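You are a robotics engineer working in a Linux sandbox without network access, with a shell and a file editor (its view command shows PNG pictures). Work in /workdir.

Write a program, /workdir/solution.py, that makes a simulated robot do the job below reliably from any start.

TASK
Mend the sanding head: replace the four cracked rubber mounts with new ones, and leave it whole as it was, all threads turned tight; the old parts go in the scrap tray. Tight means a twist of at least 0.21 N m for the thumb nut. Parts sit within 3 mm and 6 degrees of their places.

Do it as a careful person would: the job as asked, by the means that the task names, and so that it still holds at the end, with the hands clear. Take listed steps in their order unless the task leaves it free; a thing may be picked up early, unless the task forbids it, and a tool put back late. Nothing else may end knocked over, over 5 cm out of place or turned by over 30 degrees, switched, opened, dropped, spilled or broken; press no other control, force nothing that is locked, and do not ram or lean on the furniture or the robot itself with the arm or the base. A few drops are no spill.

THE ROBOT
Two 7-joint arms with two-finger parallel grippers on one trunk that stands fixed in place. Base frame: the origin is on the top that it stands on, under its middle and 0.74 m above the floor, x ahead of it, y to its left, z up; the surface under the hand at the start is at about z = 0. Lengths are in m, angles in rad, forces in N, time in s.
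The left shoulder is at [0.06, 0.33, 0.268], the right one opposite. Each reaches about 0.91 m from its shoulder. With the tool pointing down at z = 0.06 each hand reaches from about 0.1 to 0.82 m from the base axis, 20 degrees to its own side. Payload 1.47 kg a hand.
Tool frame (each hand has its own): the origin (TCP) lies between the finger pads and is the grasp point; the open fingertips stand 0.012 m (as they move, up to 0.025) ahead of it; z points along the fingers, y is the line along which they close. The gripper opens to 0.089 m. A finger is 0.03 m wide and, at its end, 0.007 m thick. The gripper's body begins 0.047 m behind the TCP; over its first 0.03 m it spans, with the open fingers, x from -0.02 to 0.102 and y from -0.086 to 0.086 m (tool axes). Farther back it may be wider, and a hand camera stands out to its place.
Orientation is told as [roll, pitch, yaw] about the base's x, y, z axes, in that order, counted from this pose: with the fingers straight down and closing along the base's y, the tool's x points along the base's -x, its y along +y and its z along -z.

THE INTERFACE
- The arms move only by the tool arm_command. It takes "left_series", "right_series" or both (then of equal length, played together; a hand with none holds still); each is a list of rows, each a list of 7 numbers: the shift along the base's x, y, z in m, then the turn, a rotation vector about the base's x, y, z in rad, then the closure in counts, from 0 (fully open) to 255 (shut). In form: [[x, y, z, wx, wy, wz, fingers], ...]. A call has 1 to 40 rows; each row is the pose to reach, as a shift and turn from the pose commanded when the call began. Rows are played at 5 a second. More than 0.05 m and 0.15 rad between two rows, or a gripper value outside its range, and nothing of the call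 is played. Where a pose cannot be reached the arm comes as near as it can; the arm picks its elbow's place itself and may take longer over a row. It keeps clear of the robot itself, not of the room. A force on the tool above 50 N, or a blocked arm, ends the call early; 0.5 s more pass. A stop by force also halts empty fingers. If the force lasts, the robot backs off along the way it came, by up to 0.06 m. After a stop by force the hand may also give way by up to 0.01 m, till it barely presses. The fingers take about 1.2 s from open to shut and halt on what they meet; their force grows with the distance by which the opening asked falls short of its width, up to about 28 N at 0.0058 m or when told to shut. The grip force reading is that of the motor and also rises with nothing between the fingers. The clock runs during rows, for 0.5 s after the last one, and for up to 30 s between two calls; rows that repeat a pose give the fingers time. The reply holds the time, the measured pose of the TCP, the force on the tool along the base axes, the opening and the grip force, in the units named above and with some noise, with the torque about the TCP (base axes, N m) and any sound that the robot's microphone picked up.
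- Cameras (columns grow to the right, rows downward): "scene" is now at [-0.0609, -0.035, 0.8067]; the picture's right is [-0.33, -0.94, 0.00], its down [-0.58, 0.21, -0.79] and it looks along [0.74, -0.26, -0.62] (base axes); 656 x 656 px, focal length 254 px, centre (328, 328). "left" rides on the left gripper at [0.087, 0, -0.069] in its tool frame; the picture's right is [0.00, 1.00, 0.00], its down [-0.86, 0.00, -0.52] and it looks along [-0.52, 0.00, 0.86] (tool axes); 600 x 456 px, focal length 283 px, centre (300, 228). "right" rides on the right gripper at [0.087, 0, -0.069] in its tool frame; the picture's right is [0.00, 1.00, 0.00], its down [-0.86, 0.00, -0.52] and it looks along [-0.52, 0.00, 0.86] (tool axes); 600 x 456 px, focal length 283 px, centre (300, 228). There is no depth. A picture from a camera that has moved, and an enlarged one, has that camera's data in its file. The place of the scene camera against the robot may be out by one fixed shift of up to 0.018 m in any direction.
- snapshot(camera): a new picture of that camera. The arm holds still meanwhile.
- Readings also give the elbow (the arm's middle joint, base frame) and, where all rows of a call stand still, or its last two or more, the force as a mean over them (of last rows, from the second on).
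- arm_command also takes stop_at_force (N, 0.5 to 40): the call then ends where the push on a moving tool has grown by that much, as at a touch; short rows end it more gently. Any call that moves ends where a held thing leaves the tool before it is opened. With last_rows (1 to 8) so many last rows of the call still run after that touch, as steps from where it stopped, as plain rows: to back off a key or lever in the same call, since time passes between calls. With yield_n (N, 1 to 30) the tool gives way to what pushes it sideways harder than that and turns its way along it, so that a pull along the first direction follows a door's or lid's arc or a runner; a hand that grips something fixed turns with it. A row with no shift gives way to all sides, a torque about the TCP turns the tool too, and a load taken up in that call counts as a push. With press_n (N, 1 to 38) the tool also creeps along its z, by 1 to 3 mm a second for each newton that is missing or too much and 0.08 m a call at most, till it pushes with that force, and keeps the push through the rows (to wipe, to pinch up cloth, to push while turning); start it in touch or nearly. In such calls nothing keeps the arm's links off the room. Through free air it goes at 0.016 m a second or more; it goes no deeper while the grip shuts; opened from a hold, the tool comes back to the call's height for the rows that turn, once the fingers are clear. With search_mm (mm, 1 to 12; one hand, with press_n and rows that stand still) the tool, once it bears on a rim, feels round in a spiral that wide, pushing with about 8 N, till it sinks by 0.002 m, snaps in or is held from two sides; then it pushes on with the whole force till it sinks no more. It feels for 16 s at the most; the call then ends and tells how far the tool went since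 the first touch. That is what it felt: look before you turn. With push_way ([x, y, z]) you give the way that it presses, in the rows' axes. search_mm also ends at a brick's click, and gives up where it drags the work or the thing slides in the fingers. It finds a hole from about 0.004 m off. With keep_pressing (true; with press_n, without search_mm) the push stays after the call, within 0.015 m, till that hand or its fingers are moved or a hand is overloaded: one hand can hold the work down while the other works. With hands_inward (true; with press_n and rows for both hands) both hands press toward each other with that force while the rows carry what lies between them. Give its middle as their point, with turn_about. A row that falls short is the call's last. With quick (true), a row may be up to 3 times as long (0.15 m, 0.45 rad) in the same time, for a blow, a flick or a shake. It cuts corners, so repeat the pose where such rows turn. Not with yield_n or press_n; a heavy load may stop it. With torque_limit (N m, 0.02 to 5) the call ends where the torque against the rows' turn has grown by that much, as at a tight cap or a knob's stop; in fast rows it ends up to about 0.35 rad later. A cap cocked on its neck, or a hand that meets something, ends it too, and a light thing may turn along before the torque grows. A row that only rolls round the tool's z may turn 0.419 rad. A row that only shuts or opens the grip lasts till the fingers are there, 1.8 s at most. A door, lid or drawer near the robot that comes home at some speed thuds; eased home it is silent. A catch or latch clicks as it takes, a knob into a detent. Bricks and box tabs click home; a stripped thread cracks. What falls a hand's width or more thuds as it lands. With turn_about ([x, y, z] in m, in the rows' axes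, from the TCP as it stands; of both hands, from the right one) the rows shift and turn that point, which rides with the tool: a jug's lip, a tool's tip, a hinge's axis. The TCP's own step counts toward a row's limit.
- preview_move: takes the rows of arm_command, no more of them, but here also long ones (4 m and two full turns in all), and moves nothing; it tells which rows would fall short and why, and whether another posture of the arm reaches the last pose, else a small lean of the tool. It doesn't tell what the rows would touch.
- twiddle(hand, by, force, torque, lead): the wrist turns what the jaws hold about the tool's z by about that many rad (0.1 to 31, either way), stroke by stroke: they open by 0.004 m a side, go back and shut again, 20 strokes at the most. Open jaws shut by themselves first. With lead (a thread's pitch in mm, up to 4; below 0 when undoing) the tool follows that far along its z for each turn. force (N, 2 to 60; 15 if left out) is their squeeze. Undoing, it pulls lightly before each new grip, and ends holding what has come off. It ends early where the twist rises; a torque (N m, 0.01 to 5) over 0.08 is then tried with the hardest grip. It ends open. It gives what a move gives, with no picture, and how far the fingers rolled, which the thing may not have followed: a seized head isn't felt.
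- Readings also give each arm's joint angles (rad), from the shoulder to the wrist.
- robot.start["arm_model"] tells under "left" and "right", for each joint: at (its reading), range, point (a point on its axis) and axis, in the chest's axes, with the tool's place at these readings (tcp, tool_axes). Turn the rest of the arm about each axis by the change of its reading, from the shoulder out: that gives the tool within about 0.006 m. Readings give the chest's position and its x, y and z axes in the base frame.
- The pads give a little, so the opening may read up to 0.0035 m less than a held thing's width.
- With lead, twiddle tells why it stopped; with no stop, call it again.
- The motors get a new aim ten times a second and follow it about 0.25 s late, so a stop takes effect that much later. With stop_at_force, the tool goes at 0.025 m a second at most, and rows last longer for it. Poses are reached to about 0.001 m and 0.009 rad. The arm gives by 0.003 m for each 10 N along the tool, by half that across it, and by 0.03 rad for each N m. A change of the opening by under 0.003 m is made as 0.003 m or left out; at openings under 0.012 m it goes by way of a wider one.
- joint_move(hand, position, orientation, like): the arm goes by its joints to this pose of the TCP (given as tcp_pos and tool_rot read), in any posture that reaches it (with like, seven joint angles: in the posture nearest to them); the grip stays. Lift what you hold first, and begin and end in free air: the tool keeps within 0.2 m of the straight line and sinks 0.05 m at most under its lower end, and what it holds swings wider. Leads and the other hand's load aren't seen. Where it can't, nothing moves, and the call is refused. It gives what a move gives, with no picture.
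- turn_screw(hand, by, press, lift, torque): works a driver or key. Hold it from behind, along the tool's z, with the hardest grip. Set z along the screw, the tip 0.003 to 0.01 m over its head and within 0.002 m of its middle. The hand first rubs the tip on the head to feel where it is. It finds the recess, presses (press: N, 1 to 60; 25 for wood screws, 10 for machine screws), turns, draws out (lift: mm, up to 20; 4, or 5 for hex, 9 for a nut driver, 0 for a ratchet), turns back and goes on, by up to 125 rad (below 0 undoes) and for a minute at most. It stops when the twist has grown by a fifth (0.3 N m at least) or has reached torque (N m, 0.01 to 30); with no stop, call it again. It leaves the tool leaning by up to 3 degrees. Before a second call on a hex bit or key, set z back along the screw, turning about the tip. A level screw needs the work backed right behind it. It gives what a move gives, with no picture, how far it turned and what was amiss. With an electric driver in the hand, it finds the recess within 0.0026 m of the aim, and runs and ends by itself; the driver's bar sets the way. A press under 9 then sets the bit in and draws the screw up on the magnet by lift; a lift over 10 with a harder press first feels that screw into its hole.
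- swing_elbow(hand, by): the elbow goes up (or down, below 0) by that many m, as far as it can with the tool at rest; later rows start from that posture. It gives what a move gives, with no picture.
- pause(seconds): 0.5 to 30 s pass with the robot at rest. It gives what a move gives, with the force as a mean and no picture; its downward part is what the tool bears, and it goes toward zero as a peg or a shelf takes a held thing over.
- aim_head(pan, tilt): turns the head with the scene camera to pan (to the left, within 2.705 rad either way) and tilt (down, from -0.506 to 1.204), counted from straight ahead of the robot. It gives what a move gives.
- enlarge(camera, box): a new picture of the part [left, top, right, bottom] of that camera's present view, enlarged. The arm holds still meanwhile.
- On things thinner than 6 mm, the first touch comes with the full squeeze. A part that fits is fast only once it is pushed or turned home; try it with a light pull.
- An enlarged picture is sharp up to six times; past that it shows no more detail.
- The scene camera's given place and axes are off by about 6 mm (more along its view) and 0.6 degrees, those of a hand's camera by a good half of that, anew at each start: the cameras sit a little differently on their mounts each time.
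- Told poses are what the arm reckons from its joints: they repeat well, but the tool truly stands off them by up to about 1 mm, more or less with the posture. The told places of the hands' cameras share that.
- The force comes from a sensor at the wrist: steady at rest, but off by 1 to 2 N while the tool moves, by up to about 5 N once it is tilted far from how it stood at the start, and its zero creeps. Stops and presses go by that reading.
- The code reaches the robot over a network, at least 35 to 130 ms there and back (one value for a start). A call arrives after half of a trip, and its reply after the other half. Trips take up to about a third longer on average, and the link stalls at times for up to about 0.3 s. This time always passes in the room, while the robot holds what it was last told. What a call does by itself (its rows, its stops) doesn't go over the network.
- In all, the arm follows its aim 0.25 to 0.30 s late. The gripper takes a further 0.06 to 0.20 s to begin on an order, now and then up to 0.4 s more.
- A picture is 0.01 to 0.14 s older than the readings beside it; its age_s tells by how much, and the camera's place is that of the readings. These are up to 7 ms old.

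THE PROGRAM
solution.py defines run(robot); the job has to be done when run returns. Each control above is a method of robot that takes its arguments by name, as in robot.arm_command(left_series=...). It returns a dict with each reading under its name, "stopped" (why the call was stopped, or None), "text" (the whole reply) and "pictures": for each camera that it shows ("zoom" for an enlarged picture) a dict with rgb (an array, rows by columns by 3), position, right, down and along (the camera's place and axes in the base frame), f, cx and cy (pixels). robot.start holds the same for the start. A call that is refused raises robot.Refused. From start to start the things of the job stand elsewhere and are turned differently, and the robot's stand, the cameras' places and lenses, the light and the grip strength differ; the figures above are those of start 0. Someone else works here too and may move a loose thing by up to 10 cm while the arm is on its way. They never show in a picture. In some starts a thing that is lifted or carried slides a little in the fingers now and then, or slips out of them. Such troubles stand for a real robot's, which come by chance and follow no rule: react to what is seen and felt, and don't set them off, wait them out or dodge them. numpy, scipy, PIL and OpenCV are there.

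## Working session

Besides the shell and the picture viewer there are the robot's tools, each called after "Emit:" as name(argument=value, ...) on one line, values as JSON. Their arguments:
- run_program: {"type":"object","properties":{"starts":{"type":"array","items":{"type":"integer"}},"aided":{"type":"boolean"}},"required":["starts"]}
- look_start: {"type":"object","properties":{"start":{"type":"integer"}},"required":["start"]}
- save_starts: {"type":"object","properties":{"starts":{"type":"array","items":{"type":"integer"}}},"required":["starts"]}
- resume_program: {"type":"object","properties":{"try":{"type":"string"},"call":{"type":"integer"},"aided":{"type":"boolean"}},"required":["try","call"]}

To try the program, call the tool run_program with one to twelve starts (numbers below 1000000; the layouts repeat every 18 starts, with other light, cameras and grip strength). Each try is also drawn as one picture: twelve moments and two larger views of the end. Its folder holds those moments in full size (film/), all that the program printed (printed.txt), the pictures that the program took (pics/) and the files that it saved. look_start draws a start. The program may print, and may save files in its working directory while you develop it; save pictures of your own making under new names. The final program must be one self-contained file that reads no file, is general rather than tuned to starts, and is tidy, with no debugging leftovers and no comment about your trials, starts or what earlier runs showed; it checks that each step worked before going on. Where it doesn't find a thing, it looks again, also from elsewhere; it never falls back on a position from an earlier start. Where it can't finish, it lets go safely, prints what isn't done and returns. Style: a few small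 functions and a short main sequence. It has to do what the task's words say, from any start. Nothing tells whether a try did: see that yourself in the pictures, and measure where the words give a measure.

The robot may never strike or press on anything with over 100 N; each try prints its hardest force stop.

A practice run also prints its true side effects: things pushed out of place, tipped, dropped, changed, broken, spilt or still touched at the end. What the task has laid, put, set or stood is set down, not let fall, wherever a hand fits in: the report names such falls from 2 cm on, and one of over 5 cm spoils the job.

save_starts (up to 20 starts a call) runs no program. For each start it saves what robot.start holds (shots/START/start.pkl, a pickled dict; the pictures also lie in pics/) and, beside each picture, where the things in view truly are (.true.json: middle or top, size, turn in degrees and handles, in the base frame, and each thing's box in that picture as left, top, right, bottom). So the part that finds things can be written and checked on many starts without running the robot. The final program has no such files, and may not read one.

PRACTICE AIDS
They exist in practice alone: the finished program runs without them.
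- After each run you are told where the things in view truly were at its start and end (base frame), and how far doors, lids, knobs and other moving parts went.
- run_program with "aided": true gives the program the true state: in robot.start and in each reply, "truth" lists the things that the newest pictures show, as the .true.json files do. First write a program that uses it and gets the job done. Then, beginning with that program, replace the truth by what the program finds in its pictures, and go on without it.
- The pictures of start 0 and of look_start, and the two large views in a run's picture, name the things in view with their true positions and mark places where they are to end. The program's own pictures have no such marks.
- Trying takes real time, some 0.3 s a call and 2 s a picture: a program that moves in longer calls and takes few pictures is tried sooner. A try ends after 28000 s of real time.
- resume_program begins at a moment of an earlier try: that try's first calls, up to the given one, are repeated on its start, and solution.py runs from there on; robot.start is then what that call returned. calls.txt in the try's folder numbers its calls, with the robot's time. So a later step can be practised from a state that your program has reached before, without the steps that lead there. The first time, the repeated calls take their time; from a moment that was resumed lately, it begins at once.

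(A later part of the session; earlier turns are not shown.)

```bash
cd /workdir; sed -n 330,680p dev/main.py
```

```text
                self.go(start)
                break
            if share == 1:
                if (position[2] >= TRAVEL_Z or self.go(position)) and apart(self.position, position) < within:
                    return
                break
        raise Unfinished('the arm is blocked or out of reach')

    def lean(self):
        return -self.mirror * turned(self.read('elbow') - self.shoulder, -self.bearing(self.position))[1]

    def swing(self, by):
        self.note(self.robot.swing_elbow(hand=self.side, by=float(by)))

    def mind_elbow(self, goal):
        """A low elbow meets the trunk; by the wall, an upright one can rise into a shelf or fall toward the wall."""
        if self.by_wall and self.lean() < 0.015:
            self.turn_elbow_inward()
        if self.by_wall and self.lean() < (0.13 if apart(goal, self.shoulder) > 0.32 else 0.21):
            self.swing(-0.03)
        elif abs(self.lean()) > 0.245:
            self.swing(max(0.02, 0.45 - self.read('elbow')[2]))

    def turn_elbow_inward(self):
        for station in (self.position * FLAT, self.shoulder + [0.55, 0, 0]):
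            self.go(station + max(self.position[2], HIGH_Z) * UP)
            if self.lean() < -0.05:
                self.swing(0.1)
            for side in (-1, 1):
                like = [side * np.pi / 2 - self.bearing(station), side * 0.6, -side * 1.4, 2.1, -side * 0.6, 1.2,
                        self.read('joint angles')[6]]
                pose = dict(position=self.position.tolist(), orientation=wrapped(self.angles).tolist())
                with suppress(self.robot.Refused):
                    self.note(self.robot.joint_move(hand=self.side, like=np.array(like).tolist(), **pose))
                if self.lean() >= 0.015:
                    return
        raise Unfinished('the elbow cannot be kept clear of the wall')

    def jaws(self, opening):
        self.opening = opening
        self.play(np.zeros((1, 6)), trust=0)

    def grasp(self, thing, askew=False):
        self.held, self.widths = thing, (0.003, WIDE_OPEN) if askew else thing.kind.width * np.array([0.75, 1.15])
        self.jaws(0)

    def let_go(self, opening):
        self.held = None
        self.jaws(opening)

    def press(self, force, **options):
        return self.play(np.zeros((2 if options else 10, 6)), trust=1, press_n=force, **options)

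    def twiddle(self, by, **options):
        """Turns a nut, with the first stroke in the middle of the wrist's range."""
        self.go(self.position, self.angles[2] + np.sign(by) * np.pi / 2 - self.mirror * self.read('joint angles')[6])
        text = self.note(self.robot.twiddle(hand=self.side, by=by, lead=float(np.sign(by)) * THREAD_PITCH, **options))
        self.opening = float(self.read('width'))
        return text

    def look(self, point=None, radius=1.0):
        """A view from the hand at rest, enlarged round the point if one is given."""
        self.note(self.robot.pause(seconds=0.5), trust=0)
        frame = rotation(self.read('tool_rot')).apply(self.camera)
        frame[0] += self.read('tcp_pos')
        if point is None:
            picture = self.robot.snapshot(camera=self.side)['pictures'][self.side]
        else:
            size, ray = np.array(self.lens['rgb'].shape[1::-1]), frame[1:] @ (point - frame[0])
            half = size * np.clip(self.lens['f'] * radius / ray[2] / size[1], 1 / 12, 1 / 2)
            middle = np.clip(size / 2 + self.lens['f'] * ray[:2] / ray[2], half, size - half)
            box = [int(round(edge)) for edge in np.r_[middle - half, middle + half]]
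            picture = self.robot.enlarge(camera=self.side, box=box)['pictures']['zoom']
        if self.gains is None:
            self.gains = white_balance(picture)
        return View(picture, 0 if self.gains is None else self.gains, frame, self.fix)

    def open_fingers(self):
        yaw = self.angles[2]
        return [Thing(FINGER, self.position + turned([0, y, 0.05], yaw), yaw) for y in (-0.068, 0.068)]


# ---------------------------------------------------------------- finding room

def opening_for(kind, askew=False):
    return min(kind.length + 0.028, WIDE_OPEN) if askew else kind.width + (0.026 if kind.name == 'pad' else 0.014)


def hand_boxes(kind, askew=False):
    """The open hand as boxes round the tool point: back, front, half width, underside."""
    half = opening_for(kind, askew) / 2
    return [(-0.015, 0.015, half + 0.008, -0.025), (-0.018, 0.018, half + 0.016, -0.015),
            (-0.02, 0.02, half + 0.03, 0.01), (-0.02, 0.02, half + 0.042, 0.025),
            (-0.102, 0.02, 0.05, 0.047), (-0.02, 0.02, 0.086, 0.047), (-0.102, 0.058, 0.06, 0.078)]


def slanted_hand_boxes(kind):
    """The further room that the hand needs to stand a thing on its end."""
    end, floor = kind.length / 2, -kind.height - kind.grip
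    return [(0, end + 0.1, 0.09, floor + 0.02), (0, end + 0.16, 0.07, floor + 0.04),
            (0, end + 0.27, 0.09, floor + 0.09),
            (-end - 0.12, 0, 0.07, floor + (0.052 if kind.name == 'pad' else 0.016))]


def ease(hand, cloud, position, yaw, boxes):
    """How well a pose suits the hand: its gap to the obstacles, up to 0.02 m, less what is awkward for the arm."""
    x, y, z = turned(cloud[cloud[:, 2] > position[2] - FINGERTIP - 0.001] - position, -yaw).T
    gap = min(np.max([back - x, x - front, abs(y) - half, 2 * (under - z)], 0).min(initial=0.02)
              for back, front, half, under in boxes)
    cramped = max(0, (0.36 if hand.by_wall else 0.33) - apart(position, hand.shoulder))
    return 2 * gap - 0.2 * cramped - (abs(hand.wrist_turn(position, yaw)) > 2.4)


class Bench:
    """What is known of the workplace: the head, the things, and where the green bench and the grey top lie bare."""
    STEP = 0.005

    def __init__(self, head, views, idle_hand):
        self.head, self.idle_hand, self.things = head, idle_hand, []
        self.cells = head.point(lattice(0.55, 0.4, self.STEP)) * FLAT
        u, v, _ = np.moveaxis(head.local(self.cells), -1, 0)
        self.green, grey = (self.opened(np.max([view.shows(colour, self.cells) for view in views], 0) > 0.9)
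                            for colour in ('green', 'slate'))
        hull = cv2.convexHull(cv2.findNonZero(self.green.astype('u1')))
        outline = cv2.fillConvexPoly(np.zeros(u.shape, 'u1'), hull, 1) > 0
        self.inland = v - v[outline].min()
        before_bench = (u < u[outline].min()) & (self.inland > 0) & (v < 0.2)
        self.grey = grey & before_bench & (apart(self.cells, 0) > 0.2)
        self.ground = outline | before_bench & (apart(self.cells, 0) > 0.12)
        self.clutter = ~self.green & (outline | (v > 0) & (u > u[outline].min())) & ((abs(u) > 0.1) | (abs(v) > 0.08))

    def tint(self, views):
        """The gains that give the grey top its true, faintly blue colour, by which it differs from steel."""
        colours = np.vstack([view.sample(view.rgb, self.cells)[self.grey & (view.shows('slate', self.cells) > 0.9)]
                             for view in views])
        return TOP_GREY / np.median(colours / colours[:, 1:2], 0) if len(colours) > 100 else 1

    @staticmethod
    def opened(mask):
        return cv2.morphologyEx(mask.astype('u1'), cv2.MORPH_OPEN, np.ones((3, 3))) > 0

    def at(self, grid, points):
        index = np.round(self.head.local(points)[..., :2] / self.STEP).astype(int) + np.array(grid.shape) // 2
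        index = np.clip(index, 0, np.array(grid.shape) - 1)
        return grid[index[..., 0], index[..., 1]]

    def seat(self, kind, u=0.0, v=0.0):
        yaw = self.head.yaw + (np.pi / 2 if kind in (OLD, NEW) else np.pi)
        return Thing(kind, self.head.point([u, v, kind.seat - PAD.seat]), yaw, loose=False)

    def add(self, thing):
        self.things.append(thing)
        return thing

    def obstacles(self, but=None):
        """Points on the tops of all that the hand must keep off; clutter of unknown shape counts as tall."""
        fixed = [lattice(0.086, 0.038, 0.01) + CARRIER_TOP * UP, lattice(0.07, 0.055, 0.01) + 0.008 * UP,
                 lattice(0.012, 0.03, 0.01) + [0, 0.065, 0.07], lattice(0.014, 0.014, 0.007) + 0.1 * UP,
                 SPINDLE_TOP * UP]
        clouds = [self.head.point(points - PAD.seat * UP) for points in fixed]
        clouds += [self.idle_hand + lattice(0.05, 0.05, 0.01), self.cells[::2, ::2][self.clutter[::2, ::2]] + 0.27 * UP]
        for thing in set(self.things) - {but}:
            kind = thing.kind
            top = rim(thing)[0] if kind is TRAY else lattice(kind.length / 2, kind.width / 2, 0.008)
            clouds.append(thing.point(top))
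            if thing.loose and kind in (PAD, PLATE):  # room for the fingers that will fetch it
                clouds.append(thing.point(lattice(0.012, kind.width / 2 + 0.016, 0.008)))
        return np.vstack([cloud.reshape(-1, 3) for cloud in clouds])

    def parking_place(self, hand, kind, but=None, for_tipping=False):
        """A bare spot near the head with room for the hand. The plate goes to the far end, which leaves more room."""
        free = ~np.any([thing.covers(self.cells) for thing in self.things if thing.loose and thing is not but], 0)
        margin = self.STEP * np.max([cv2.distanceTransform((bare & free).astype('u1'), cv2.DIST_L2, 3)
                                     for bare in (self.green, self.grey)], 0)
        reach = apart(self.cells, hand.shoulder)
        from_idle_hand = apart(np.linspace(self.head.top, self.cells, 12), self.idle_hand).min(0)
        roomy = (margin > kind.width / 2 + 0.012) & (reach > 0.24) & (reach < 0.66) & (from_idle_hand > 0.17)
        cloud, footprint = self.obstacles(but), lattice(kind.length / 2, kind.width / 2, 0.01)
        boxes = hand_boxes(kind) + [(-kind.length / 2, kind.length / 2, kind.width / 2, -0.1)]
        boxes += slanted_hand_boxes(kind) if for_tipping else []

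        def yaws(spot):
            if for_tipping:  # the hand leans across the arm, and never back toward the wall
                across = np.pi * np.array([0.35, 0.5, 0.65])
                return hand.bearing(spot) + (across if hand.by_wall else np.r_[across, -across])
            return self.head.yaw + np.pi * np.array([1, 0.5, 1.5, 0.85, 1.15])

        def merit(place):
            edge = self.at(margin, place.point(footprint)).min()
            return -1 if edge < 0.008 else (
                ease(hand, cloud, place.top + kind.grip * UP, place.yaw, boxes)
                + 0.2 * min(edge, 0.04) + 0.05 * min(self.at(self.inland, place.top), 0.12)
                - 0.04 * apart(place.top, self.head.top) - 0.004 * abs(hand.wrist_turn(place.top, place.yaw))
                - 0.01 * (kind.colour == STEEL and self.at(self.grey, place.top))
                + 0.07 * (kind is PLATE) * apart(place.top, hand.shoulder))
        best = max((Thing(kind, spot + kind.height * UP, yaw) for spot in self.cells[::3, ::3][roomy[::3, ::3]]
                    for yaw in yaws(spot)), key=merit, default=None)
        if best is None or merit(best) < -0.03:
            raise Unfinished(f'there is no room to put the {kind.name} down')
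        return best


# ---------------------------------------------------------------- first look

def guess_head(robot):
    """Where the pad, or failing that the middle of the bench, shows in the first pictures."""
    views = [View(picture, gains, camera_frame(picture)) for picture in robot.start['pictures'].values()
             if (gains := white_balance(picture)) is not None]
    floor = lattice(0.8, 0.8, 0.01)
    green = [floor[(view.shows('green', floor) > 0.9) & (apart(floor, 0) < 0.75)] for view in views]
    if not sum(map(len, green)):
        raise Unfinished('the bench is not in view')
    middle = Thing(PAD, np.median(np.vstack(green), 0) + PAD.seat * UP)
    pad, score = match(views, middle, 0.3)
    return pad if score > 0.2 else middle


def find_head(hand, guess):
    """Finds the pad from above, then measures it from three sides, which also tells how the camera truly sits."""
    bearing = hand.bearing(guess.top)
    hand.level(0.305)
    hand.go(guess.top * FLAT + 0.305 * UP)
    for shift in ((0, 0, 0), (0.1, 0, 0), (0, 0.1, 0), (0, -0.1, 0)):
        hand.travel(guess.top * FLAT + 0.3 * UP + turned(shift, bearing), bearing + np.pi)
        hand.gains = None
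        views = [hand.look()]
        head, score = match(views, guess, 0.25)
        if score > 0.5:
            break
    else:
        raise Unfinished('the sanding head was not found')
    head.yaw = bearing + wrapped(head.yaw - bearing, np.pi)
    for u, turn in ((0, 1.5), (0, 1), (-0.04, 0.5), (0.05, 0.5)):
        hand.travel(head.point([u, 0, 0.065]), head.yaw + turn * np.pi)
        views.append(hand.look())
    if fit(views[1:], head, (0.012, 0.005, 0.002), hand.fix) < 0.5:
        raise Unfinished('the sanding head could not be measured')
    return head, views


def stand_aside(hand, head):
    """Takes the idle hand out of the way if it hangs over the open side of the workplace."""
    u, v, z = head.local(hand.position)
    if v < 0:
        hand.go(head.point([u - 0.05, min(v, -0.45), z]))
    return hand.position


# ---------------------------------------------------------------- the job

class Job:
    def __init__(self, robot):
        guess = guess_head(robot)
        self.hand, self.idle = (Hand(robot, side) for side in ('left', 'right')[::1 if guess.top[1] > 0 else -1])
        self.guess, self.bench, self.spare_mounts = guess, None, []

    def survey(self):
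        head, views = find_head(self.hand, self.guess)
        idle_hand = stand_aside(self.idle, head)
        views += [self.look_over(head, *pose) for pose in BENCH_VIEWS]
        bench = self.bench = Bench(head, views, idle_hand)
        self.hand.gains *= bench.tint(views)
        self.tray, self.block = (bench.add(match(views, Thing(kind, head.top * FLAT + 0.016 * UP), 0.4)[0])
                                 for kind in (TRAY, BLOCK))
        self.tray.top[2] = TRAY.height
        bench.clutter = bench.opened(bench.clutter & ~self.tray.covers(bench.cells, 0.03)
                                     & ~self.block.covers(bench.cells, 0.03))
        self.parts = {kind: bench.add(bench.seat(kind)) for kind in (PAD, NUT, WASHER, PLATE)}
        self.old_mounts = [bench.add(bench.seat(OLD, *hole)) for hole in MOUNT_HOLES]
        self.locate(self.tray)
        self.find_spares()

    def look_over(self, head, u, v, turn):
        self.hand.travel(head.point([u, v, 0.13]), head.yaw + turn * np.pi)
        return self.hand.look()

    def look_down(self, thing):
        """Brings the camera straight over the thing, with a long thing lying across the picture."""
        def station(yaw):
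            return thing.top * FLAT + turned([0.08 - 0.4 * thing.kind.width, 0, 0], yaw) + height * UP
        hand, cloud, height = self.hand, self.bench.obstacles(), max(TRAVEL_Z, thing.top[2] + 0.08)
        yaws = thing.yaw + np.pi * (np.arange(0, 2, 0.25) if thing.round else np.array([0.5, 1.5]))
        yaw = max(yaws, key=lambda yaw: ease(hand, cloud, station(yaw), yaw, hand_boxes(thing.kind))
                  - 0.002 * abs(wrapped(yaw - hand.angles[2])))
        reach = station(yaw) * FLAT - hand.shoulder
        hand.travel(hand.shoulder + reach * max(1, 0.27 / apart(reach, 0)) + height * UP, yaw, within=0.06)
        return hand.look(thing.top, 0.02 + 0.6 * thing.kind.length)

    def spot(self, thing, least=0.8):
        """Measures the thing at or near its place; the view that showed it, or None."""
        for _ in range(3):
            view = self.look_down(thing)
            found, score, share = measure(view, thing)
            if score < 0.4:
                return None
            settled = apart(found.top, thing.top) < 0.012 and abs(found.yaw - thing.yaw) < 0.3
            thing.move_to(found)
            if settled:
                return view if share > 0.4 or score > least else None
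        return None

    def locate(self, thing):
        return self.spot(thing) or self.search(thing, thing)

    def within_reach(self, points):
        bench, reach = self.bench, apart(points, self.hand.shoulder)
        clear = cv2.dilate(bench.clutter.astype('u1'), np.ones((7, 7))) == 0
        under_head = bench.head.covers(points, 0.015) & (points[..., 2] < CARRIER_TOP / 2)
        return bench.at(bench.ground & clear, points) & ~under_head & (reach > 0.18) & (reach < 0.72)

    def likenesses(self, view, outline, thing, middle, reach):
        """What is most like the outline in a view: on the bench within reach of the middle, and on the head."""
        bench, kind = self.bench, outline.kind
        twins = [other for other in bench.things if other is not thing and other.kind.colour == kind.colour]
        for other in twins + self.hand.open_fingers():
            view.hide(other)
        areas = [(middle, kind.height, reach)] + [(bench.head.top, kind.seat, 0.09)] * bool(kind.seat)
        return [match([view], Thing(kind, point * FLAT + z * UP, outline.yaw), radius, self.within_reach)
                for point, z, radius in areas]

    def confirm(self, outline, finds, least):
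        """Moves the outline to the first of the best finds that a close look bears out; that view, or None."""
        for found, score in sorted(finds, key=lambda find: -find[1])[:4]:
            outline.move_to(found)
            with suppress(Unfinished):
                if score > 0.3 and (view := self.spot(outline, least)) and self.within_reach(outline.top):
                    return view
        return None

    def search(self, outline, thing):
        """Looks for the outline of a thing that fell or was moved: round its last place, then all over."""
        head, last, finds = self.bench.head, thing.top * FLAT, []
        self.hand.level(HIGH_Z)
        self.hand.jaws(WIDE_OPEN)
        with suppress(Unfinished):
            finds += self.likenesses(self.look_down(Thing(SURROUNDINGS, last + 0.15 * UP)), outline, thing, last, 0.15)
        if view := self.confirm(outline, finds, 0.8):
            return view
        for pose in BENCH_VIEWS + [(0.0, -0.05, 1.5), (0.1, -0.05, 1)]:
            finds += self.likenesses(self.look_over(head, *pose), outline, thing, head.top, 0.55)
        if view := self.confirm(outline, finds, 0.4):
            return view
        raise Unfinished(f'the {outline.kind.name} was not found')

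    def sound(self, point, yaw):
        """The height of what lies at the point, felt with the shut fingers."""
        hand, over = self.hand, point * FLAT + max(TRAVEL_Z, point[2] + FINGERTIP + 0.02) * UP
        hand.level(max(hand.position[2], over[2]))
        hand.jaws(0)
        hand.travel(over, yaw)
        hand.feel(point * FLAT + FINGERTIP * UP)
```

```bash
cd /workdir; sed -n 680,980p dev/main.py; cat build.sh; cat dev/x_survey.py; cat ev.py; cat f.sh
```

```text
        hand.feel(point * FLAT + FINGERTIP * UP)
        return hand.position[2] - FINGERTIP

    def find_spares(self):
        view = self.locate(self.block)
        self.bench.things = [thing for thing in self.bench.things if thing not in self.spare_mounts]
        self.spare_mounts = []
        for _ in MOUNT_HOLES:
            mount, score = match([view], Thing(NEW, self.block.top + (NEW.height - STUD) * UP, self.block.yaw), 0.1,
                                 self.block.covers)
            if score > 0.35:
                view.hide(mount)
                self.spare_mounts.append(self.bench.add(mount))

    def next_spare(self, mount):
        """Lets the mount be one of those on the block. False if one is missing there."""
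        self.find_spares()
        if len(self.spare_mounts) + sum(thing.kind is NEW and not thing.loose for thing in self.bench.things) < 4:
            return False
        self.bench.things.remove(self.spare_mounts[-1])
        mount.move_to(self.spare_mounts.pop())
        return True

    def grip_yaw(self, thing, top, outline=None):
        cloud, boxes = self.bench.obstacles(but=thing), hand_boxes(thing.kind, askew=bool(outline))
        turns = np.radians(np.arange(-180, 180, 15) if (outline or thing).round else [0, 180])
        return thing.yaw + max(turns, key=lambda turn: ease(self.hand, cloud, top + thing.kind.grip * UP,
                                                            thing.yaw + turn, boxes) - 0.002 * abs(turn))

    def pick(self, thing):
        hand, kind = self.hand, thing.kind
        if thing.loose and not self.spot(thing):
            raise Lost(f'the {kind.name} is not where it was left')
        yaw = self.grip_yaw(thing, thing.top) if thing.loose else thing.yaw
        grip = thing.top + kind.grip * UP
        hand.travel(grip * FLAT + TRAVEL_Z * UP, yaw)
        hand.jaws(opening_for(kind))
        hand.go(thing.top + (FINGERTIP + 0.01) * UP, yaw, step=0.01, stop_at_force=10)
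        if hand.feel(grip, 6):
            if hand.position[2] > grip[2] + 0.003:
                raise Lost(f'the {kind.name} is not where it was seen')
            hand.level(hand.position[2] + 0.001)
        if kind is NUT and apart(thing.top, self.bench.head.top) < 0.005:
            self.undo_nut(grip)
        hand.grasp(thing)
        if thing.loose and kind in (PAD, PLATE):
            self.check_grip(thing)
        hand.level(hand.position[2] + 0.012, step=0.004)
        thing.loose = True
        if kind in (PLATE, WASHER) and thing.top[2] > CARRIER_TOP:  # these would jam on the spindle if hurried
            hand.level(SPINDLE_TOP + kind.height + kind.grip + 0.004, step=0.004)
        hand.level(TRAVEL_Z)

    def check_grip(self, thing):
        """A long thing that was moved at the last moment may be held off its middle."""
        view = self.hand.look()
        found, score = match([view], thing, 0.08)
        fit([view], found, (0.006, 0.002))
        if score < 0.4 or abs(found.local(self.hand.position)[0]) > 0.006:
            raise Lost(f'the {thing.kind.name} is not held by its middle')

    def undo_nut(self, grip):
        """Turns the nut back until it follows a light pull."""
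        hand = self.hand
        for _ in range(6):
            if 'come off' in hand.twiddle(-25):
                return
            height = min(hand.position[2], grip[2] + THREAD_LENGTH)
            hand.level(height)
            hand.jaws(0)
            if not hand.feel(hand.position + 0.005 * UP):
                return
            hand.level(height)
            hand.jaws(opening_for(NUT))
        raise Unfinished('the nut does not come off')

    def release(self, thing, place):
        hand = self.hand
        thing.move_to(place)
        hand.let_go(max(opening_for(place.kind), hand.read('width') + 0.01))
        hand.level(hand.position[2] + 0.03, step=0.015)

    def set_down(self, place):
        rest = place.top + place.kind.grip * UP
        self.hand.travel(rest + 0.04 * UP, place.yaw)
        if not self.hand.feel(rest - 0.02 * UP) or self.hand.position[2] > rest[2] + 0.02:
            raise Unfinished(f'the place for the {place.kind.name} is not clear')
        self.release(self.hand.held, place)

    def scrap(self, spot):
        mount = self.hand.held
        self.locate(self.tray)
        top = self.tray.point([*spot, TRAY_FLOOR + mount.kind.height - TRAY.height])
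        self.set_down(Thing(mount.kind, top, self.grip_yaw(mount, top)))
        if not self.spot(mount):  # it may have rolled over in the tray
            mount.move_to(self.aligned(OUTLINES[OLD], mount))

    def insert(self, seat):
        """Lowers the held part onto its seat, feeling round for the holes where it comes to rest too high."""
        hand, kind = self.hand, seat.kind
        home = seat.top + kind.grip * UP
        entry = {NEW: STUD, PLATE: 0.028, WASHER: 0.018, NUT: 0.012, PAD: 0.02}[kind]
        rests_at = home[2] + (THREAD_LENGTH + 0.001 if kind is NUT else 0)
        hand.travel(home + (entry + 0.01) * UP, seat.yaw)
        hand.heard = ''
        hand.feel(home - 0.004 * UP)
        if kind is PAD:
            hand.press(25)
        for width in (4, 4, 8):
            if hand.position[2] < rests_at + 0.0015:
                break
            hand.press(25 if kind is PAD else 8, search_mm=width)
        thing = hand.held
        if kind is NUT:
            self.tighten_nut(home)
        self.release(thing, seat)
        if not self.sits_home(seat) or kind is PAD and not self.snaps_in(seat):
            thing.loose = True
            raise Lost(f'the {kind.name} does not sit in its place')

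    def tighten_nut(self, home):
        """Works in single strokes, since a wrist at the end of its range drives the elbow aside."""
        self.hand.held = None
        for _ in range(24):
            if 'torque asked for' in self.hand.twiddle(3, torque=NUT_TWIST):
                return
            self.hand.go(home + 0.002 * UP, step=0.003, stop_at_force=6)
        raise Unfinished('the nut does not come tight')

    def sits_home(self, seat):
        """Touches the top of a fitted part, beside the spindle, to tell its height."""
        touch = seat.point([0, 0, STUD] if seat.kind is NEW else [0.021, 0, 0])
        return abs(self.sound(touch, seat.yaw) - touch[2]) < 0.0025

    def snaps_in(self, seat):
        """Presses the pad down from above unless it has been heard to snap in already."""
        if 'snap' not in self.hand.heard:
            self.sound(seat.top, seat.yaw)
            self.hand.press(30)
        return 'snap' in self.hand.heard

    def recover(self, thing):
        """Finds a part whose place is not known and lays it right. An old mount is just taken as it lies."""
        kind = thing.kind
        if kind is NEW and self.next_spare(thing) and self.spot(thing):
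            return
        if kind is WASHER and self.bench.head.covers(thing.top) and self.sits_home(self.bench.seat(kind)):
            thing.move_to(self.bench.seat(kind))  # back on the spindle, where it cannot be told from the plate by eye
            return
        outline = Thing(OUTLINES.get(kind, kind), thing.top, thing.yaw)
        self.search(outline, thing)
        thing.move_to(outline)
        height = self.sound(thing.point([0.04 * (not thing.round), 0, 0]), self.grip_yaw(thing, thing.top))
        if not 0.003 < height < thing.top[2] + kind.length + 0.02:
            raise Lost(f'the {kind.name} cannot be touched from above')
        thing.top[2] = outline.top[2] = height - STUD * (kind in (OLD, NEW))
        if not self.spot(thing):
            self.grab(thing, outline)
            if kind is not OLD:
                self.lay_flat(self.bench.parking_place(self.hand, kind, thing))
            if kind in TIPPING and not self.spot(thing):
                self.tip_over(thing, *TIPPING[kind])

    def grab(self, thing, outline):
        """Takes a part that lies askew."""
        hand = self.hand
        thing.move_to(outline)
        hand.travel(thing.top * FLAT + HIGH_Z * UP, self.grip_yaw(thing, thing.top, outline))
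        hand.jaws(opening_for(thing.kind, askew=True))
        if hand.feel(thing.top * FLAT + max(thing.top[2] + thing.kind.grip - 0.01, FINGERTIP + 0.001) * UP, 6):
            hand.level(hand.position[2] + 0.001)
        hand.grasp(thing, askew=True)
        if not hand.level(HIGH_Z, step=0.005, stop_at_force=15):
            raise Lost(f'the {thing.kind.name} is caught')

    def lay_flat(self, place):
        """Presses the held part down on a bare place, aslant if it may have stood on its edge."""
        hand = self.hand
        hand.travel(place.top * FLAT + HIGH_Z * UP, place.yaw)
        if hand.read('width') < 0.7 * place.kind.width:
            hand.tilt = np.copysign(0.6, np.sin(place.yaw - hand.bearing(place.top))), 0
        elif place.kind in (NUT, WASHER):
            hand.tilt = 0, 0.6
        hand.level(HIGH_Z)
        hand.feel(place.top * FLAT, 10)
        self.release(hand.held, place)

    def aligned(self, shape, place):
        """The shape, measured afresh where it was just put down."""
        outline = Thing(shape, place.top * FLAT + shape.height * UP, place.yaw)
        if not self.spot(outline, 0.4):
            raise Lost(f'the {shape.name} is not where it was left')
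        return outline

    def tip_over(self, thing, shape, turns):
        """Takes the part to a place with room for a slanted hand, and tips it back there by quarter turns."""
        hand, place = self.hand, self.bench.parking_place(self.hand, shape, thing, for_tipping=True)
        self.grab(thing, self.aligned(shape, thing))
        self.lay_flat(place)
        thing.move_to(self.aligned(shape, place))
        over = thing.top * FLAT + HIGH_Z * UP
        for heights, (ahead, up), slant in turns:
            hand.travel(over + turned([ahead, 0, 0], thing.yaw), thing.yaw)
            hand.jaws(opening_for(thing.kind))
            self.reach_aslant(hand.position, slant, heights[0] + up, 6)
            hand.grasp(thing)
            hand.level(HIGH_Z, step=0.02)
            self.reach_aslant(over - turned([up, 0, 0], thing.yaw), slant - np.pi / 2, heights[1] + ahead - 0.015, 3)
            hand.let_go(opening_for(thing.kind) + 0.005)
            hand.level(HIGH_Z, step=0.02)
        thing.top[2] = thing.kind.height

    def reach_aslant(self, over, slant, z, force):
        self.hand.tilt = 0, slant
        if not (self.hand.go(over) and self.hand.level(z + 0.045)):
            raise Unfinished('the hand cannot be tilted here')
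        self.hand.feel(over * FLAT + z * UP, force)

    def transfer(self, thing, deliver, *where):
        for _ in range(6):
            try:
                if thing.lost:
                    self.recover(thing)
                    thing.lost = False
                if not self.hand.held:
                    self.pick(thing)
                return deliver(*where)
            except Lost as loss:
                trouble, thing.lost = loss, thing.loose or thing.kind is OLD
                self.hand.let_go(opening_for(thing.kind))
        raise Unfinished(trouble)

    def take_apart(self):
        places = {kind: self.bench.add(self.bench.parking_place(self.hand, kind)) for kind in (PLATE, PAD, WASHER, NUT)}
        for kind, part in self.parts.items():
            self.bench.things.remove(places[kind])
            self.transfer(part, self.set_down, places[kind])

    def scrap_old_mounts(self):
        for mount, spot in zip(self.old_mounts, SCRAP_SPOTS):
            self.transfer(mount, self.scrap, spot)

    def fit_new_mounts(self):
        for hole in MOUNT_HOLES:
            mount = self.bench.add(Thing(NEW, self.block.top))
            mount.lost = not self.next_spare(mount)
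            self.transfer(mount, self.insert, self.bench.seat(NEW, *hole))

    def put_together(self):
        for kind in (PLATE, WASHER, NUT, PAD):
            self.transfer(self.parts[kind], self.insert, self.bench.seat(kind))

    def check_and_withdraw(self):
        pad, seat, (u, v, turn) = self.parts[PAD], self.bench.seat(PAD), BENCH_VIEWS[0]
        if not self.spot(pad) or apart(pad.top, seat.top) > 0.003 or abs(pad.yaw - seat.yaw) > np.radians(6):
            raise Unfinished('the pad does not sit as it did')
        self.hand.travel(self.bench.head.point([u, v, 0.13]), self.bench.head.yaw + turn * np.pi)
        self.hand.jaws(WIDE_OPEN)

    def stand_clear(self):
        hand = self.hand
        with suppress(Unfinished):
            if hand.held:
                place = self.bench.parking_place(hand, hand.held.kind, hand.held)
                hand.travel(place.top * FLAT + HIGH_Z * UP, place.yaw)
        with suppress(Lost):
            if hand.held:
                hand.feel(hand.position * FLAT)
                hand.let_go(opening_for(hand.held.kind))
        hand.level(max(hand.position[2], HIGH_Z))


def run(robot):
    job = None
    steps = [Job.survey, Job.take_apart, Job.scrap_old_mounts, Job.fit_new_mounts, Job.put_together,
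             Job.check_and_withdraw]
    try:
        job = Job(robot)
        while steps:
            steps[0](job)
            steps.pop(0)
    except (Unfinished, robot.Refused) as trouble:
        print(f'Stopped: {trouble}. Not done:', ', '.join(step.__name__.replace('_', ' ') for step in steps))
    if job:
        job.stand_clear()
#!/bin/bash
# build.sh [extra.py]
cd /workdir; python3 - "$1" <<'P'
import sys
w=open('dev/wrap.py').read()
if sys.argv[1]: w=w.replace('#EXTRA',open(sys.argv[1]).read())
s=open('dev/main.py').read()+w
compile(s,'solution.py','exec'); open('solution.py','w').write(s)
P
def _plan(s):
    for kind in (PLATE, WASHER, PAD, NUT): s.bench.add(s.bench.parking_place(s.hand, kind))
    raise Unfinished('dev stop')
Job.take_apart = _plan
"""ev.py runprefix [-v]: unusual events per run"""
import sys,re,glob,numpy as np
verbose='-v' in sys.argv
for d in sorted((d for a in sys.argv[1].split(',') for d in glob.glob(f'runs/{a}*')),key=lambda d:(d[5:8],int(d.split('start')[1]))):
    out=[]; n='0'; searches=0; errs=[]; homes=[]; step=''; t=''
    for l in open(d+'/log.txt'):
        l=l.rstrip()
        if l.startswith('      T'): continue
        m=re.match(r'  (\d+) ',l)
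        if m:
            n=m.group(1); searches+='search_mm' in l
            mm=re.search(r't=(\S+)',l); t=mm.group(1) if mm else t
            m=re.search(r'\[["\'].*\]$',l)
            if not m: continue
            msgs=[x[:110] for x in eval(m.group(0)) if not re.search('changed by as much|fingers rolled|strokes|heard: (pop|snap)$|went since|it sank|come off its|torque asked for|elbow|approached as far as the arm can: row 1$',x)]
            if msgs: out.append(f"{n} [{step}] "+re.search(r'w=\S+',l).group(0)+' '+'; '.join(msgs))
            continue
        w=l.split() or ['']
        if w[0] in ('pick','insert','set_down'): step=l; continue
        if w[0] in('spot','head'):
            m=re.search(r'err \[([^\]]*)\]',l); e=np.linalg.norm(np.array(m.group(1).split(),float)) if m else 0; errs.append(e)
            m=re.search(r'moved (\S+)',l); sc=re.search(r'score (\S+)',l); sh=re.search(r'share (\S+)',l)
            if e<2.5 and (not m or float(m.group(1))<(32 if int(n)<55 else 9 if 'new' in l else 4)) and (not sc or float(sc.group(1))>0.55) and float(sh.group(1))>0.55 and not verbose: continue
        elif w[0]=='grip':
            if float(w[3])>.6 and not verbose: continue
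        elif w[0]=='release':
            if abs(float(w[-1]))<(2.2 if w[1]!='nut' else 4.5) and not verbose: continue
        elif w[0]=='home':
            homes.append(float(w[-1]))
            if abs(homes[-1])<1.6 and not verbose: continue
        elif w[0] in('spares','park') and not verbose: continue
        elif w[0]=='END': out.insert(0,l+f' t={t} searches {searches} homes {len(homes)} err mean %.1f'%np.mean(errs or [0])); continue
        out.append(f'{n} '+l[:150])
    print('==',d[5:],*out[:1]); 
    for o in out[1:int(sys.argv[2]) if len(sys.argv)>2 and sys.argv[2].isdigit() else 12]: print('   ',o)
f () 
{ 
    awk -v a=$2 -v b=$3 '{ if ($1 ~ /^[0-9]+$/) n=$1; if (n>=a && n<=b) print }' runs/$1/log.txt | sed -E 's/t=[0-9.]+ //; s/ +/ /g' | cut -c1-${4:-210}
}
```

```bash
cd /workdir; cat dev/wrap.py | head -120; ls runs | tail -30; source f.sh; f 048*2005 0 14 330; echo; ls shots | wc -l
```

```text
# ======== development wrapper
import builtins, pickle, traceback, time as _time
np.set_printoptions(precision=4, suppress=True, linewidth=200)
LOG = open('log.txt', 'w')
TRUTH, DEV = {}, {}
def log(*a):
    builtins.print(*a, file=LOG, flush=True)
def print(*a):
    log('PRINT', *a); builtins.print(*a)
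def _short(t):
    return f"{t['name'][:9]} {t['centre']} y{t['yaw']} t{t['tilt']}"
class Cap(BaseException):
    pass
class Spy:
    def __init__(s, robot):
        s._r = robot; s.start = robot.start; s.Refused = robot.Refused; s.n = 0; s.seen = set(); s.last = None; s.pics = []; s.t0 = _time.time(); s.tries = 0
    def __getattr__(s, name):
        f = getattr(s._r, name)
        def call(**kw):
            s.tries += 1
            if s.tries > 1600 or _time.time() - s.t0 > 3000: raise Cap
            try: r = f(**kw)
            except s.Refused as e:
                log('REFUSED', name, e); raise
            s.n += 1
            if name == "preview_move": log(f"  {s.n} preview", r["text"][:150].replace("\n", " ")); return r
            side = next((k[:-7] for k in kw if k.endswith('_series')), kw.get('hand', DEV['job'].hand.side if name == 'pause' else None))
            opts = {k: v for k, v in kw.items() if not k.endswith('_series') and k not in ('hand', 'like', 'position', 'orientation', 'seconds')}
            if side:
                extra = [l[:170] for l in r['text'].split('\n') if not l.startswith(('time', 'left_', 'right_', 'chest', 'head pan', 'hardest press', 'stops so far')) and 'joints allow' not in l]
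                g = lambda k: np.array(r[side + '_' + k]); s.last = {k: r[side + '_' + k] for k in ('tcp_pos', 'tool_rot', 'width')}
                log(f"  {s.n} {name[:7]} t={r['time']} p={g('tcp_pos')} r={g('tool_rot')} F={g('ft_force')} w={g('width')} q={g('joint angles').round(2)}", opts or '', extra or '')
                if name == 'twiddle' and 'keys' not in DEV: DEV['keys'] = 1; log('      T keys', list(r))
            else:
                log(f"  {s.n} {name}")
                h = DEV['job'].hand
                s.pics.append(dict(n=s.n, arm=s.last, truth=r.get('truth'), fix=h.fix.copy(), held=h.held.kind.name if h.held else None))
            if r.get('truth') is not None:
                TRUTH['now'] = [t for t in r['truth'] if 'centre' in t and any(k in t['name'] for k in ('pad', 'nut', 'washer', 'mount', 'tray', 'block')) and 'walnut' not in t['name']]
                new = [_short(t) for t in TRUTH['now'] if _short(t) not in s.seen]
                s.seen.update(new)
                if new: log('      T', '; '.join(new))
            return r
        return call
NAMES = {'pad': 'sanding pad', 'plate': 'pad plate', 'washer': 'washer', 'nut': 'nut', 'old mount': 'cracked', 'lying mount': 'mount', 'mount': 'mount', 'new mount': 'new rubber', 'tray': 'tray', 'block': 'block'}
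def _err(thing):
    c = [t for t in TRUTH.get('now', []) if NAMES[thing.kind.name] in t['name']]
    if not c: return 'no truth'
    t = min(c, key=lambda t: np.linalg.norm(np.array(t['centre'][:2]) - thing.top[:2]))
    return f"err {((thing.top[:2] - t['centre'][:2]) * 1e3).round(1)} yaw {np.degrees(wrapped(thing.yaw - np.radians(t['yaw']), np.pi / 2)) * (not thing.round):.1f} tilt {t['tilt']}"
def _hook(owner, name, before=None, after=None):
    f = owner[name] if isinstance(owner, dict) else getattr(owner, name)
    def g(*a, **k):
        memo = before(*a, **k) if before else None
        try: r = f(*a, **k)
        except Unfinished as e:
            if not getattr(e, 'told', 0): e.told = 1; log('RAISE', type(e).__name__, e, 'in', name)
            raise
        if after: after(r, memo, *a, **k)
        return r
    g.__name__ = name
    if isinstance(owner, dict): owner[name] = g
    else: setattr(owner, name, g)
G = globals()
_hook(Job, '__init__', before=lambda s, robot: DEV.update(job=s))
_hook(G, 'match', after=lambda r, m, *a, **k: DEV.update(score=r[1]))
_hook(G, 'fit', after=lambda r, m, *a, **k: DEV.update(share=r))
_hook(G, 'find_head', after=lambda r, m, hand, guess: log('head', r[0].top, round(np.degrees(r[0].yaw), 2), _err(r[0]), 'share %.2f' % DEV['share'], 'fix', hand.fix, 'guess off %.3f' % apart(guess.top, r[0].top)))
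_hook(Job, 'spot', before=lambda s, t, *a: t.top.copy(), after=lambda r, m, s, t, *a: log('spot' if r else 'NOSPOT', t.kind.name, 'score %.2f share %.2f' % (DEV['score'], DEV['share']), _err(t), 'moved %.1f' % (1e3 * apart(m, t.top))))
_hook(Job, 'search', before=lambda s, t, *a: log('SEARCH', t.kind.name), after=lambda r, m, s, t, *a: log('FOUND', t.kind.name, t.top, _err(t)))
_hook(Job, 'grab', before=lambda s, t, o: log('GRAB', t.kind.name, o.top), after=lambda r, m, s, *a: log('grabbed', s.hand.read('width')))
_hook(Job, 'lay_flat', before=lambda s, p: log('LAY', p.kind.name, p.top))
_hook(Job, 'tip_over', before=lambda s, t, *a: log('TIP', t.kind.name, t.top), after=lambda *a: log('tipped'))

_hook(Job, 'find_spares', after=lambda r, m, s: log('spares', len(s.spare_mounts)))
_hook(Job, 'pick', before=lambda s, t: log('pick', t.kind.name))
_hook(Job, 'insert', before=lambda s, t: log('insert', t.kind.name))
_hook(Job, 'set_down', before=lambda s, t, *a: log('set_down', t.kind.name))
_hook(Job, 'transfer')
_hook(G, 'fit', after=lambda r, m, views, t, *a, **k: DEV.update(fitted=t))
_hook(Job, 'check_grip', after=lambda r, m, s, t: log('grip', t.kind.name, 'score %.2f share %.2f' % (DEV['score'], DEV['share']), _err(DEV['fitted']), 'off %.1f' % (1e3 * apart(DEV['fitted'].top, s.hand.position))))
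_hook(Job, 'release', before=lambda s, t, p: log('release', p.kind.name, 'dz %.1f' % (1e3 * (s.hand.position[2] - p.top[2] - p.kind.grip))))
_hook(Job, 'sits_home', after=lambda r, m, s, seat: log('home' if r else 'NOTHOME', seat.kind.name, 'dz %.1f' % (1e3 * (s.hand.position[2] - seat.top[2] - FINGERTIP - STUD * (seat.kind.name == 'new mount')))))
_hook(Bench, 'parking_place', after=lambda r, m, s, hand, kind, *a, **k: (log('park', kind.name, s.head.local(r.top)[:2], round(np.degrees(r.yaw - s.head.yaw)), 'r %.2f' % apart(r.top, hand.shoulder)), dev_map(s, r)))
def dev_map(bench, extra):
    im = np.dstack([bench.grey * 120, bench.green * 160 + bench.grey * 80, bench.grey * 120]).astype('u1')
    bench.things.append(extra); c = bench.obstacles(); bench.things.pop(); i = np.round(bench.head.local(c)[:, :2] / bench.STEP).astype(int) + np.array(im.shape[:2]) // 2
    ok = (i >= 0).all(1) & (i < im.shape[:2]).all(1); im[i[ok, 0], i[ok, 1]] = np.c_[255 - np.minimum(c[ok, 2], .27) * 900, 0 * c[ok, 2], 255 + 0 * c[ok, 2]]
    cv2.imwrite('map.png', cv2.resize(im.transpose(1, 0, 2)[::-1], None, fx=2, fy=2, interpolation=0))
#EXTRA
_run = run
def run(robot):
    spy = DEV['spy'] = Spy(robot)
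    try: _run(spy); spy.snapshot(camera=DEV['job'].hand.side)
    except (Exception, Cap): log('CRASH', traceback.format_exc()); builtins.print(traceback.format_exc()[-300:])
    j = DEV['job']
    pickle.dump(dict(pics=spy.pics, head=(j.bench.head.top, j.bench.head.yaw) if j.bench else None, gains=j.hand.gains, fix=j.hand.fix, camera=j.hand.camera), open('dev.pkl', 'wb'))
    log('END calls', spy.n, 'real', round(_time.time() - spy.t0))
043_start1026
043_start1027
043_start1028
043_start1029
043_start1030
043_start1031
044_start1024
045_start1024
046_start0
046_start1
046_start2
046_start8
047_start0
047_start1
047_start14
047_start15
047_start4
047_start8
048_start2000
048_start2001
048_start2002
048_start2003
048_start2004
048_start2005
048_start2006
048_start2007
048_start2008
048_start2009
048_start2010
048_start2011
 1 arm_com p=[0.3663 0.3902 0.3388] r=[0.007 0.007 0. ] F=[ 0.1 0.5 -0.1] w=0.0889 q=[ 1.21 -1.05 -0.77 2.17 -0.67 1.82 -2.57] ['the left upper arm leant on something, up to 71 N', 'stopped in row 3 (left hand): the arm was blocked (upper arm on something outside); the commanded pose is now the measured one']
 T new rubbe [0.492, 0.23, 0.028] y48.0 t0; new rubbe [0.458, 0.26, 0.028] y48.0 t0; new rubbe [0.425, 0.29, 0.028] y48.0 t0; new rubbe [0.391, 0.32, 0.028] y48.0 t0; pad plate [0.484, 0.435, 0.109] y45.0 t0; sanding p [0.484, 0.435, 0.124] y45.0 t0; cracked r [0.453, 0.378, 0.092] y45.0 t0; cracked r [0.428, 0.404, 0.092] y45.0
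 2 arm_com p=[0.4866 0.4271 0.3045] r=[ 0.004 0. -0.002] F=[0. 0. 0.3] w=0.0889 q=[ 1.48 -0.9 -1.16 1.91 -0.8 1.66 -2.71] ['the left upper arm leant on something, up to 19 N']
 3 arm_com p=[0.4871 0.4274 0.3045] r=[ 0.004 0. -0.002] F=[0.2 0.2 0.1] w=0.0889 q=[ 1.48 -0.9 -1.16 1.91 -0.8 1.66 -2.71] 
 4 swing_e p=[0.4866 0.427 0.3044] r=[-0.003 -0.005 0. ] F=[0.2 0. 0. ] w=0.0889 q=[ 1.15 -0.45 -1.14 1.96 -0.41 1.39 -3.02] {'by': 0.1} ['left hand out of reach, approached as far as the arm can: row 1']
 5 joint_m p=[0.4823 0.4275 0.2968] r=[ 0.008 -0.002 0.027] F=[0.6 0.1 0.1] w=0.0889 q=[ 1.11 -0.45 -1.12 2. -0.42 1.37 -2.99] ['the left forearm leant on something, up to 47 N', 'stopped (left hand): the arm was blocked (forearm on something outside); the commanded pose is now the measured one']
 6 joint_m p=[0.4822 0.4275 0.2967] r=[ 0.008 -0.002 0.027] F=[0.6 0.2 0. ] w=0.0889 q=[ 1.11 -0.45 -1.12 2. -0.42 1.37 -2.99] 
 7 arm_com p=[0.6107 0.3308 0.2972] r=[0. 0.004 0.032] F=[0.2 0.2 0.1] w=0.0889 q=[ 2.19 -0.59 -1.82 1.49 -0.57 1.5 -2.75] 
 8 swing_e p=[0.6098 0.3303 0.2968] r=[0. 0.002 0.03 ] F=[0.2 0.1 0. ] w=0.0889 q=[ 2.43 -0.35 -2.27 1.52 -0.27 1.39 -2.93] {'by': 0.1} ['left hand out of reach, approached as far as the arm can: row 1']
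 9 joint_m p=[0.6097 0.3304 0.2971] r=[0.004 0.002 0.028] F=[0.1 0.1 0.3] w=0.0889 q=[-0.84 0.43 1.07 1.52 -0.38 1.42 -2.86] 
 10 joint_m p=[0.6096 0.3308 0.2971] r=[0.006 0.004 0.029] F=[ 0. 0.1 -0.1] w=0.0889 q=[ 2.44 -0.35 -2.28 1.52 -0.27 1.4 -2.93] 
RAISE Unfinished the elbow cannot be kept clear of the wall in find_head
PRINT Stopped: the elbow cannot be kept clear of the wall. Not done: survey, take apart, scrap old mounts, fit new mounts, put together, check and withdraw
 11 arm_com p=[0.6097 0.3301 0.2971] r=[-0.002 -0.002 0.028] F=[0.1 0.3 0. ] w=0.0889 q=[ 2.44 -0.35 -2.28 1.53 -0.26 1.39 -2.94] 
 12 snapshot
 T cracked r [0.541, 0.466, 0.092] y45.0 t0
END calls 12 real 22

118
```

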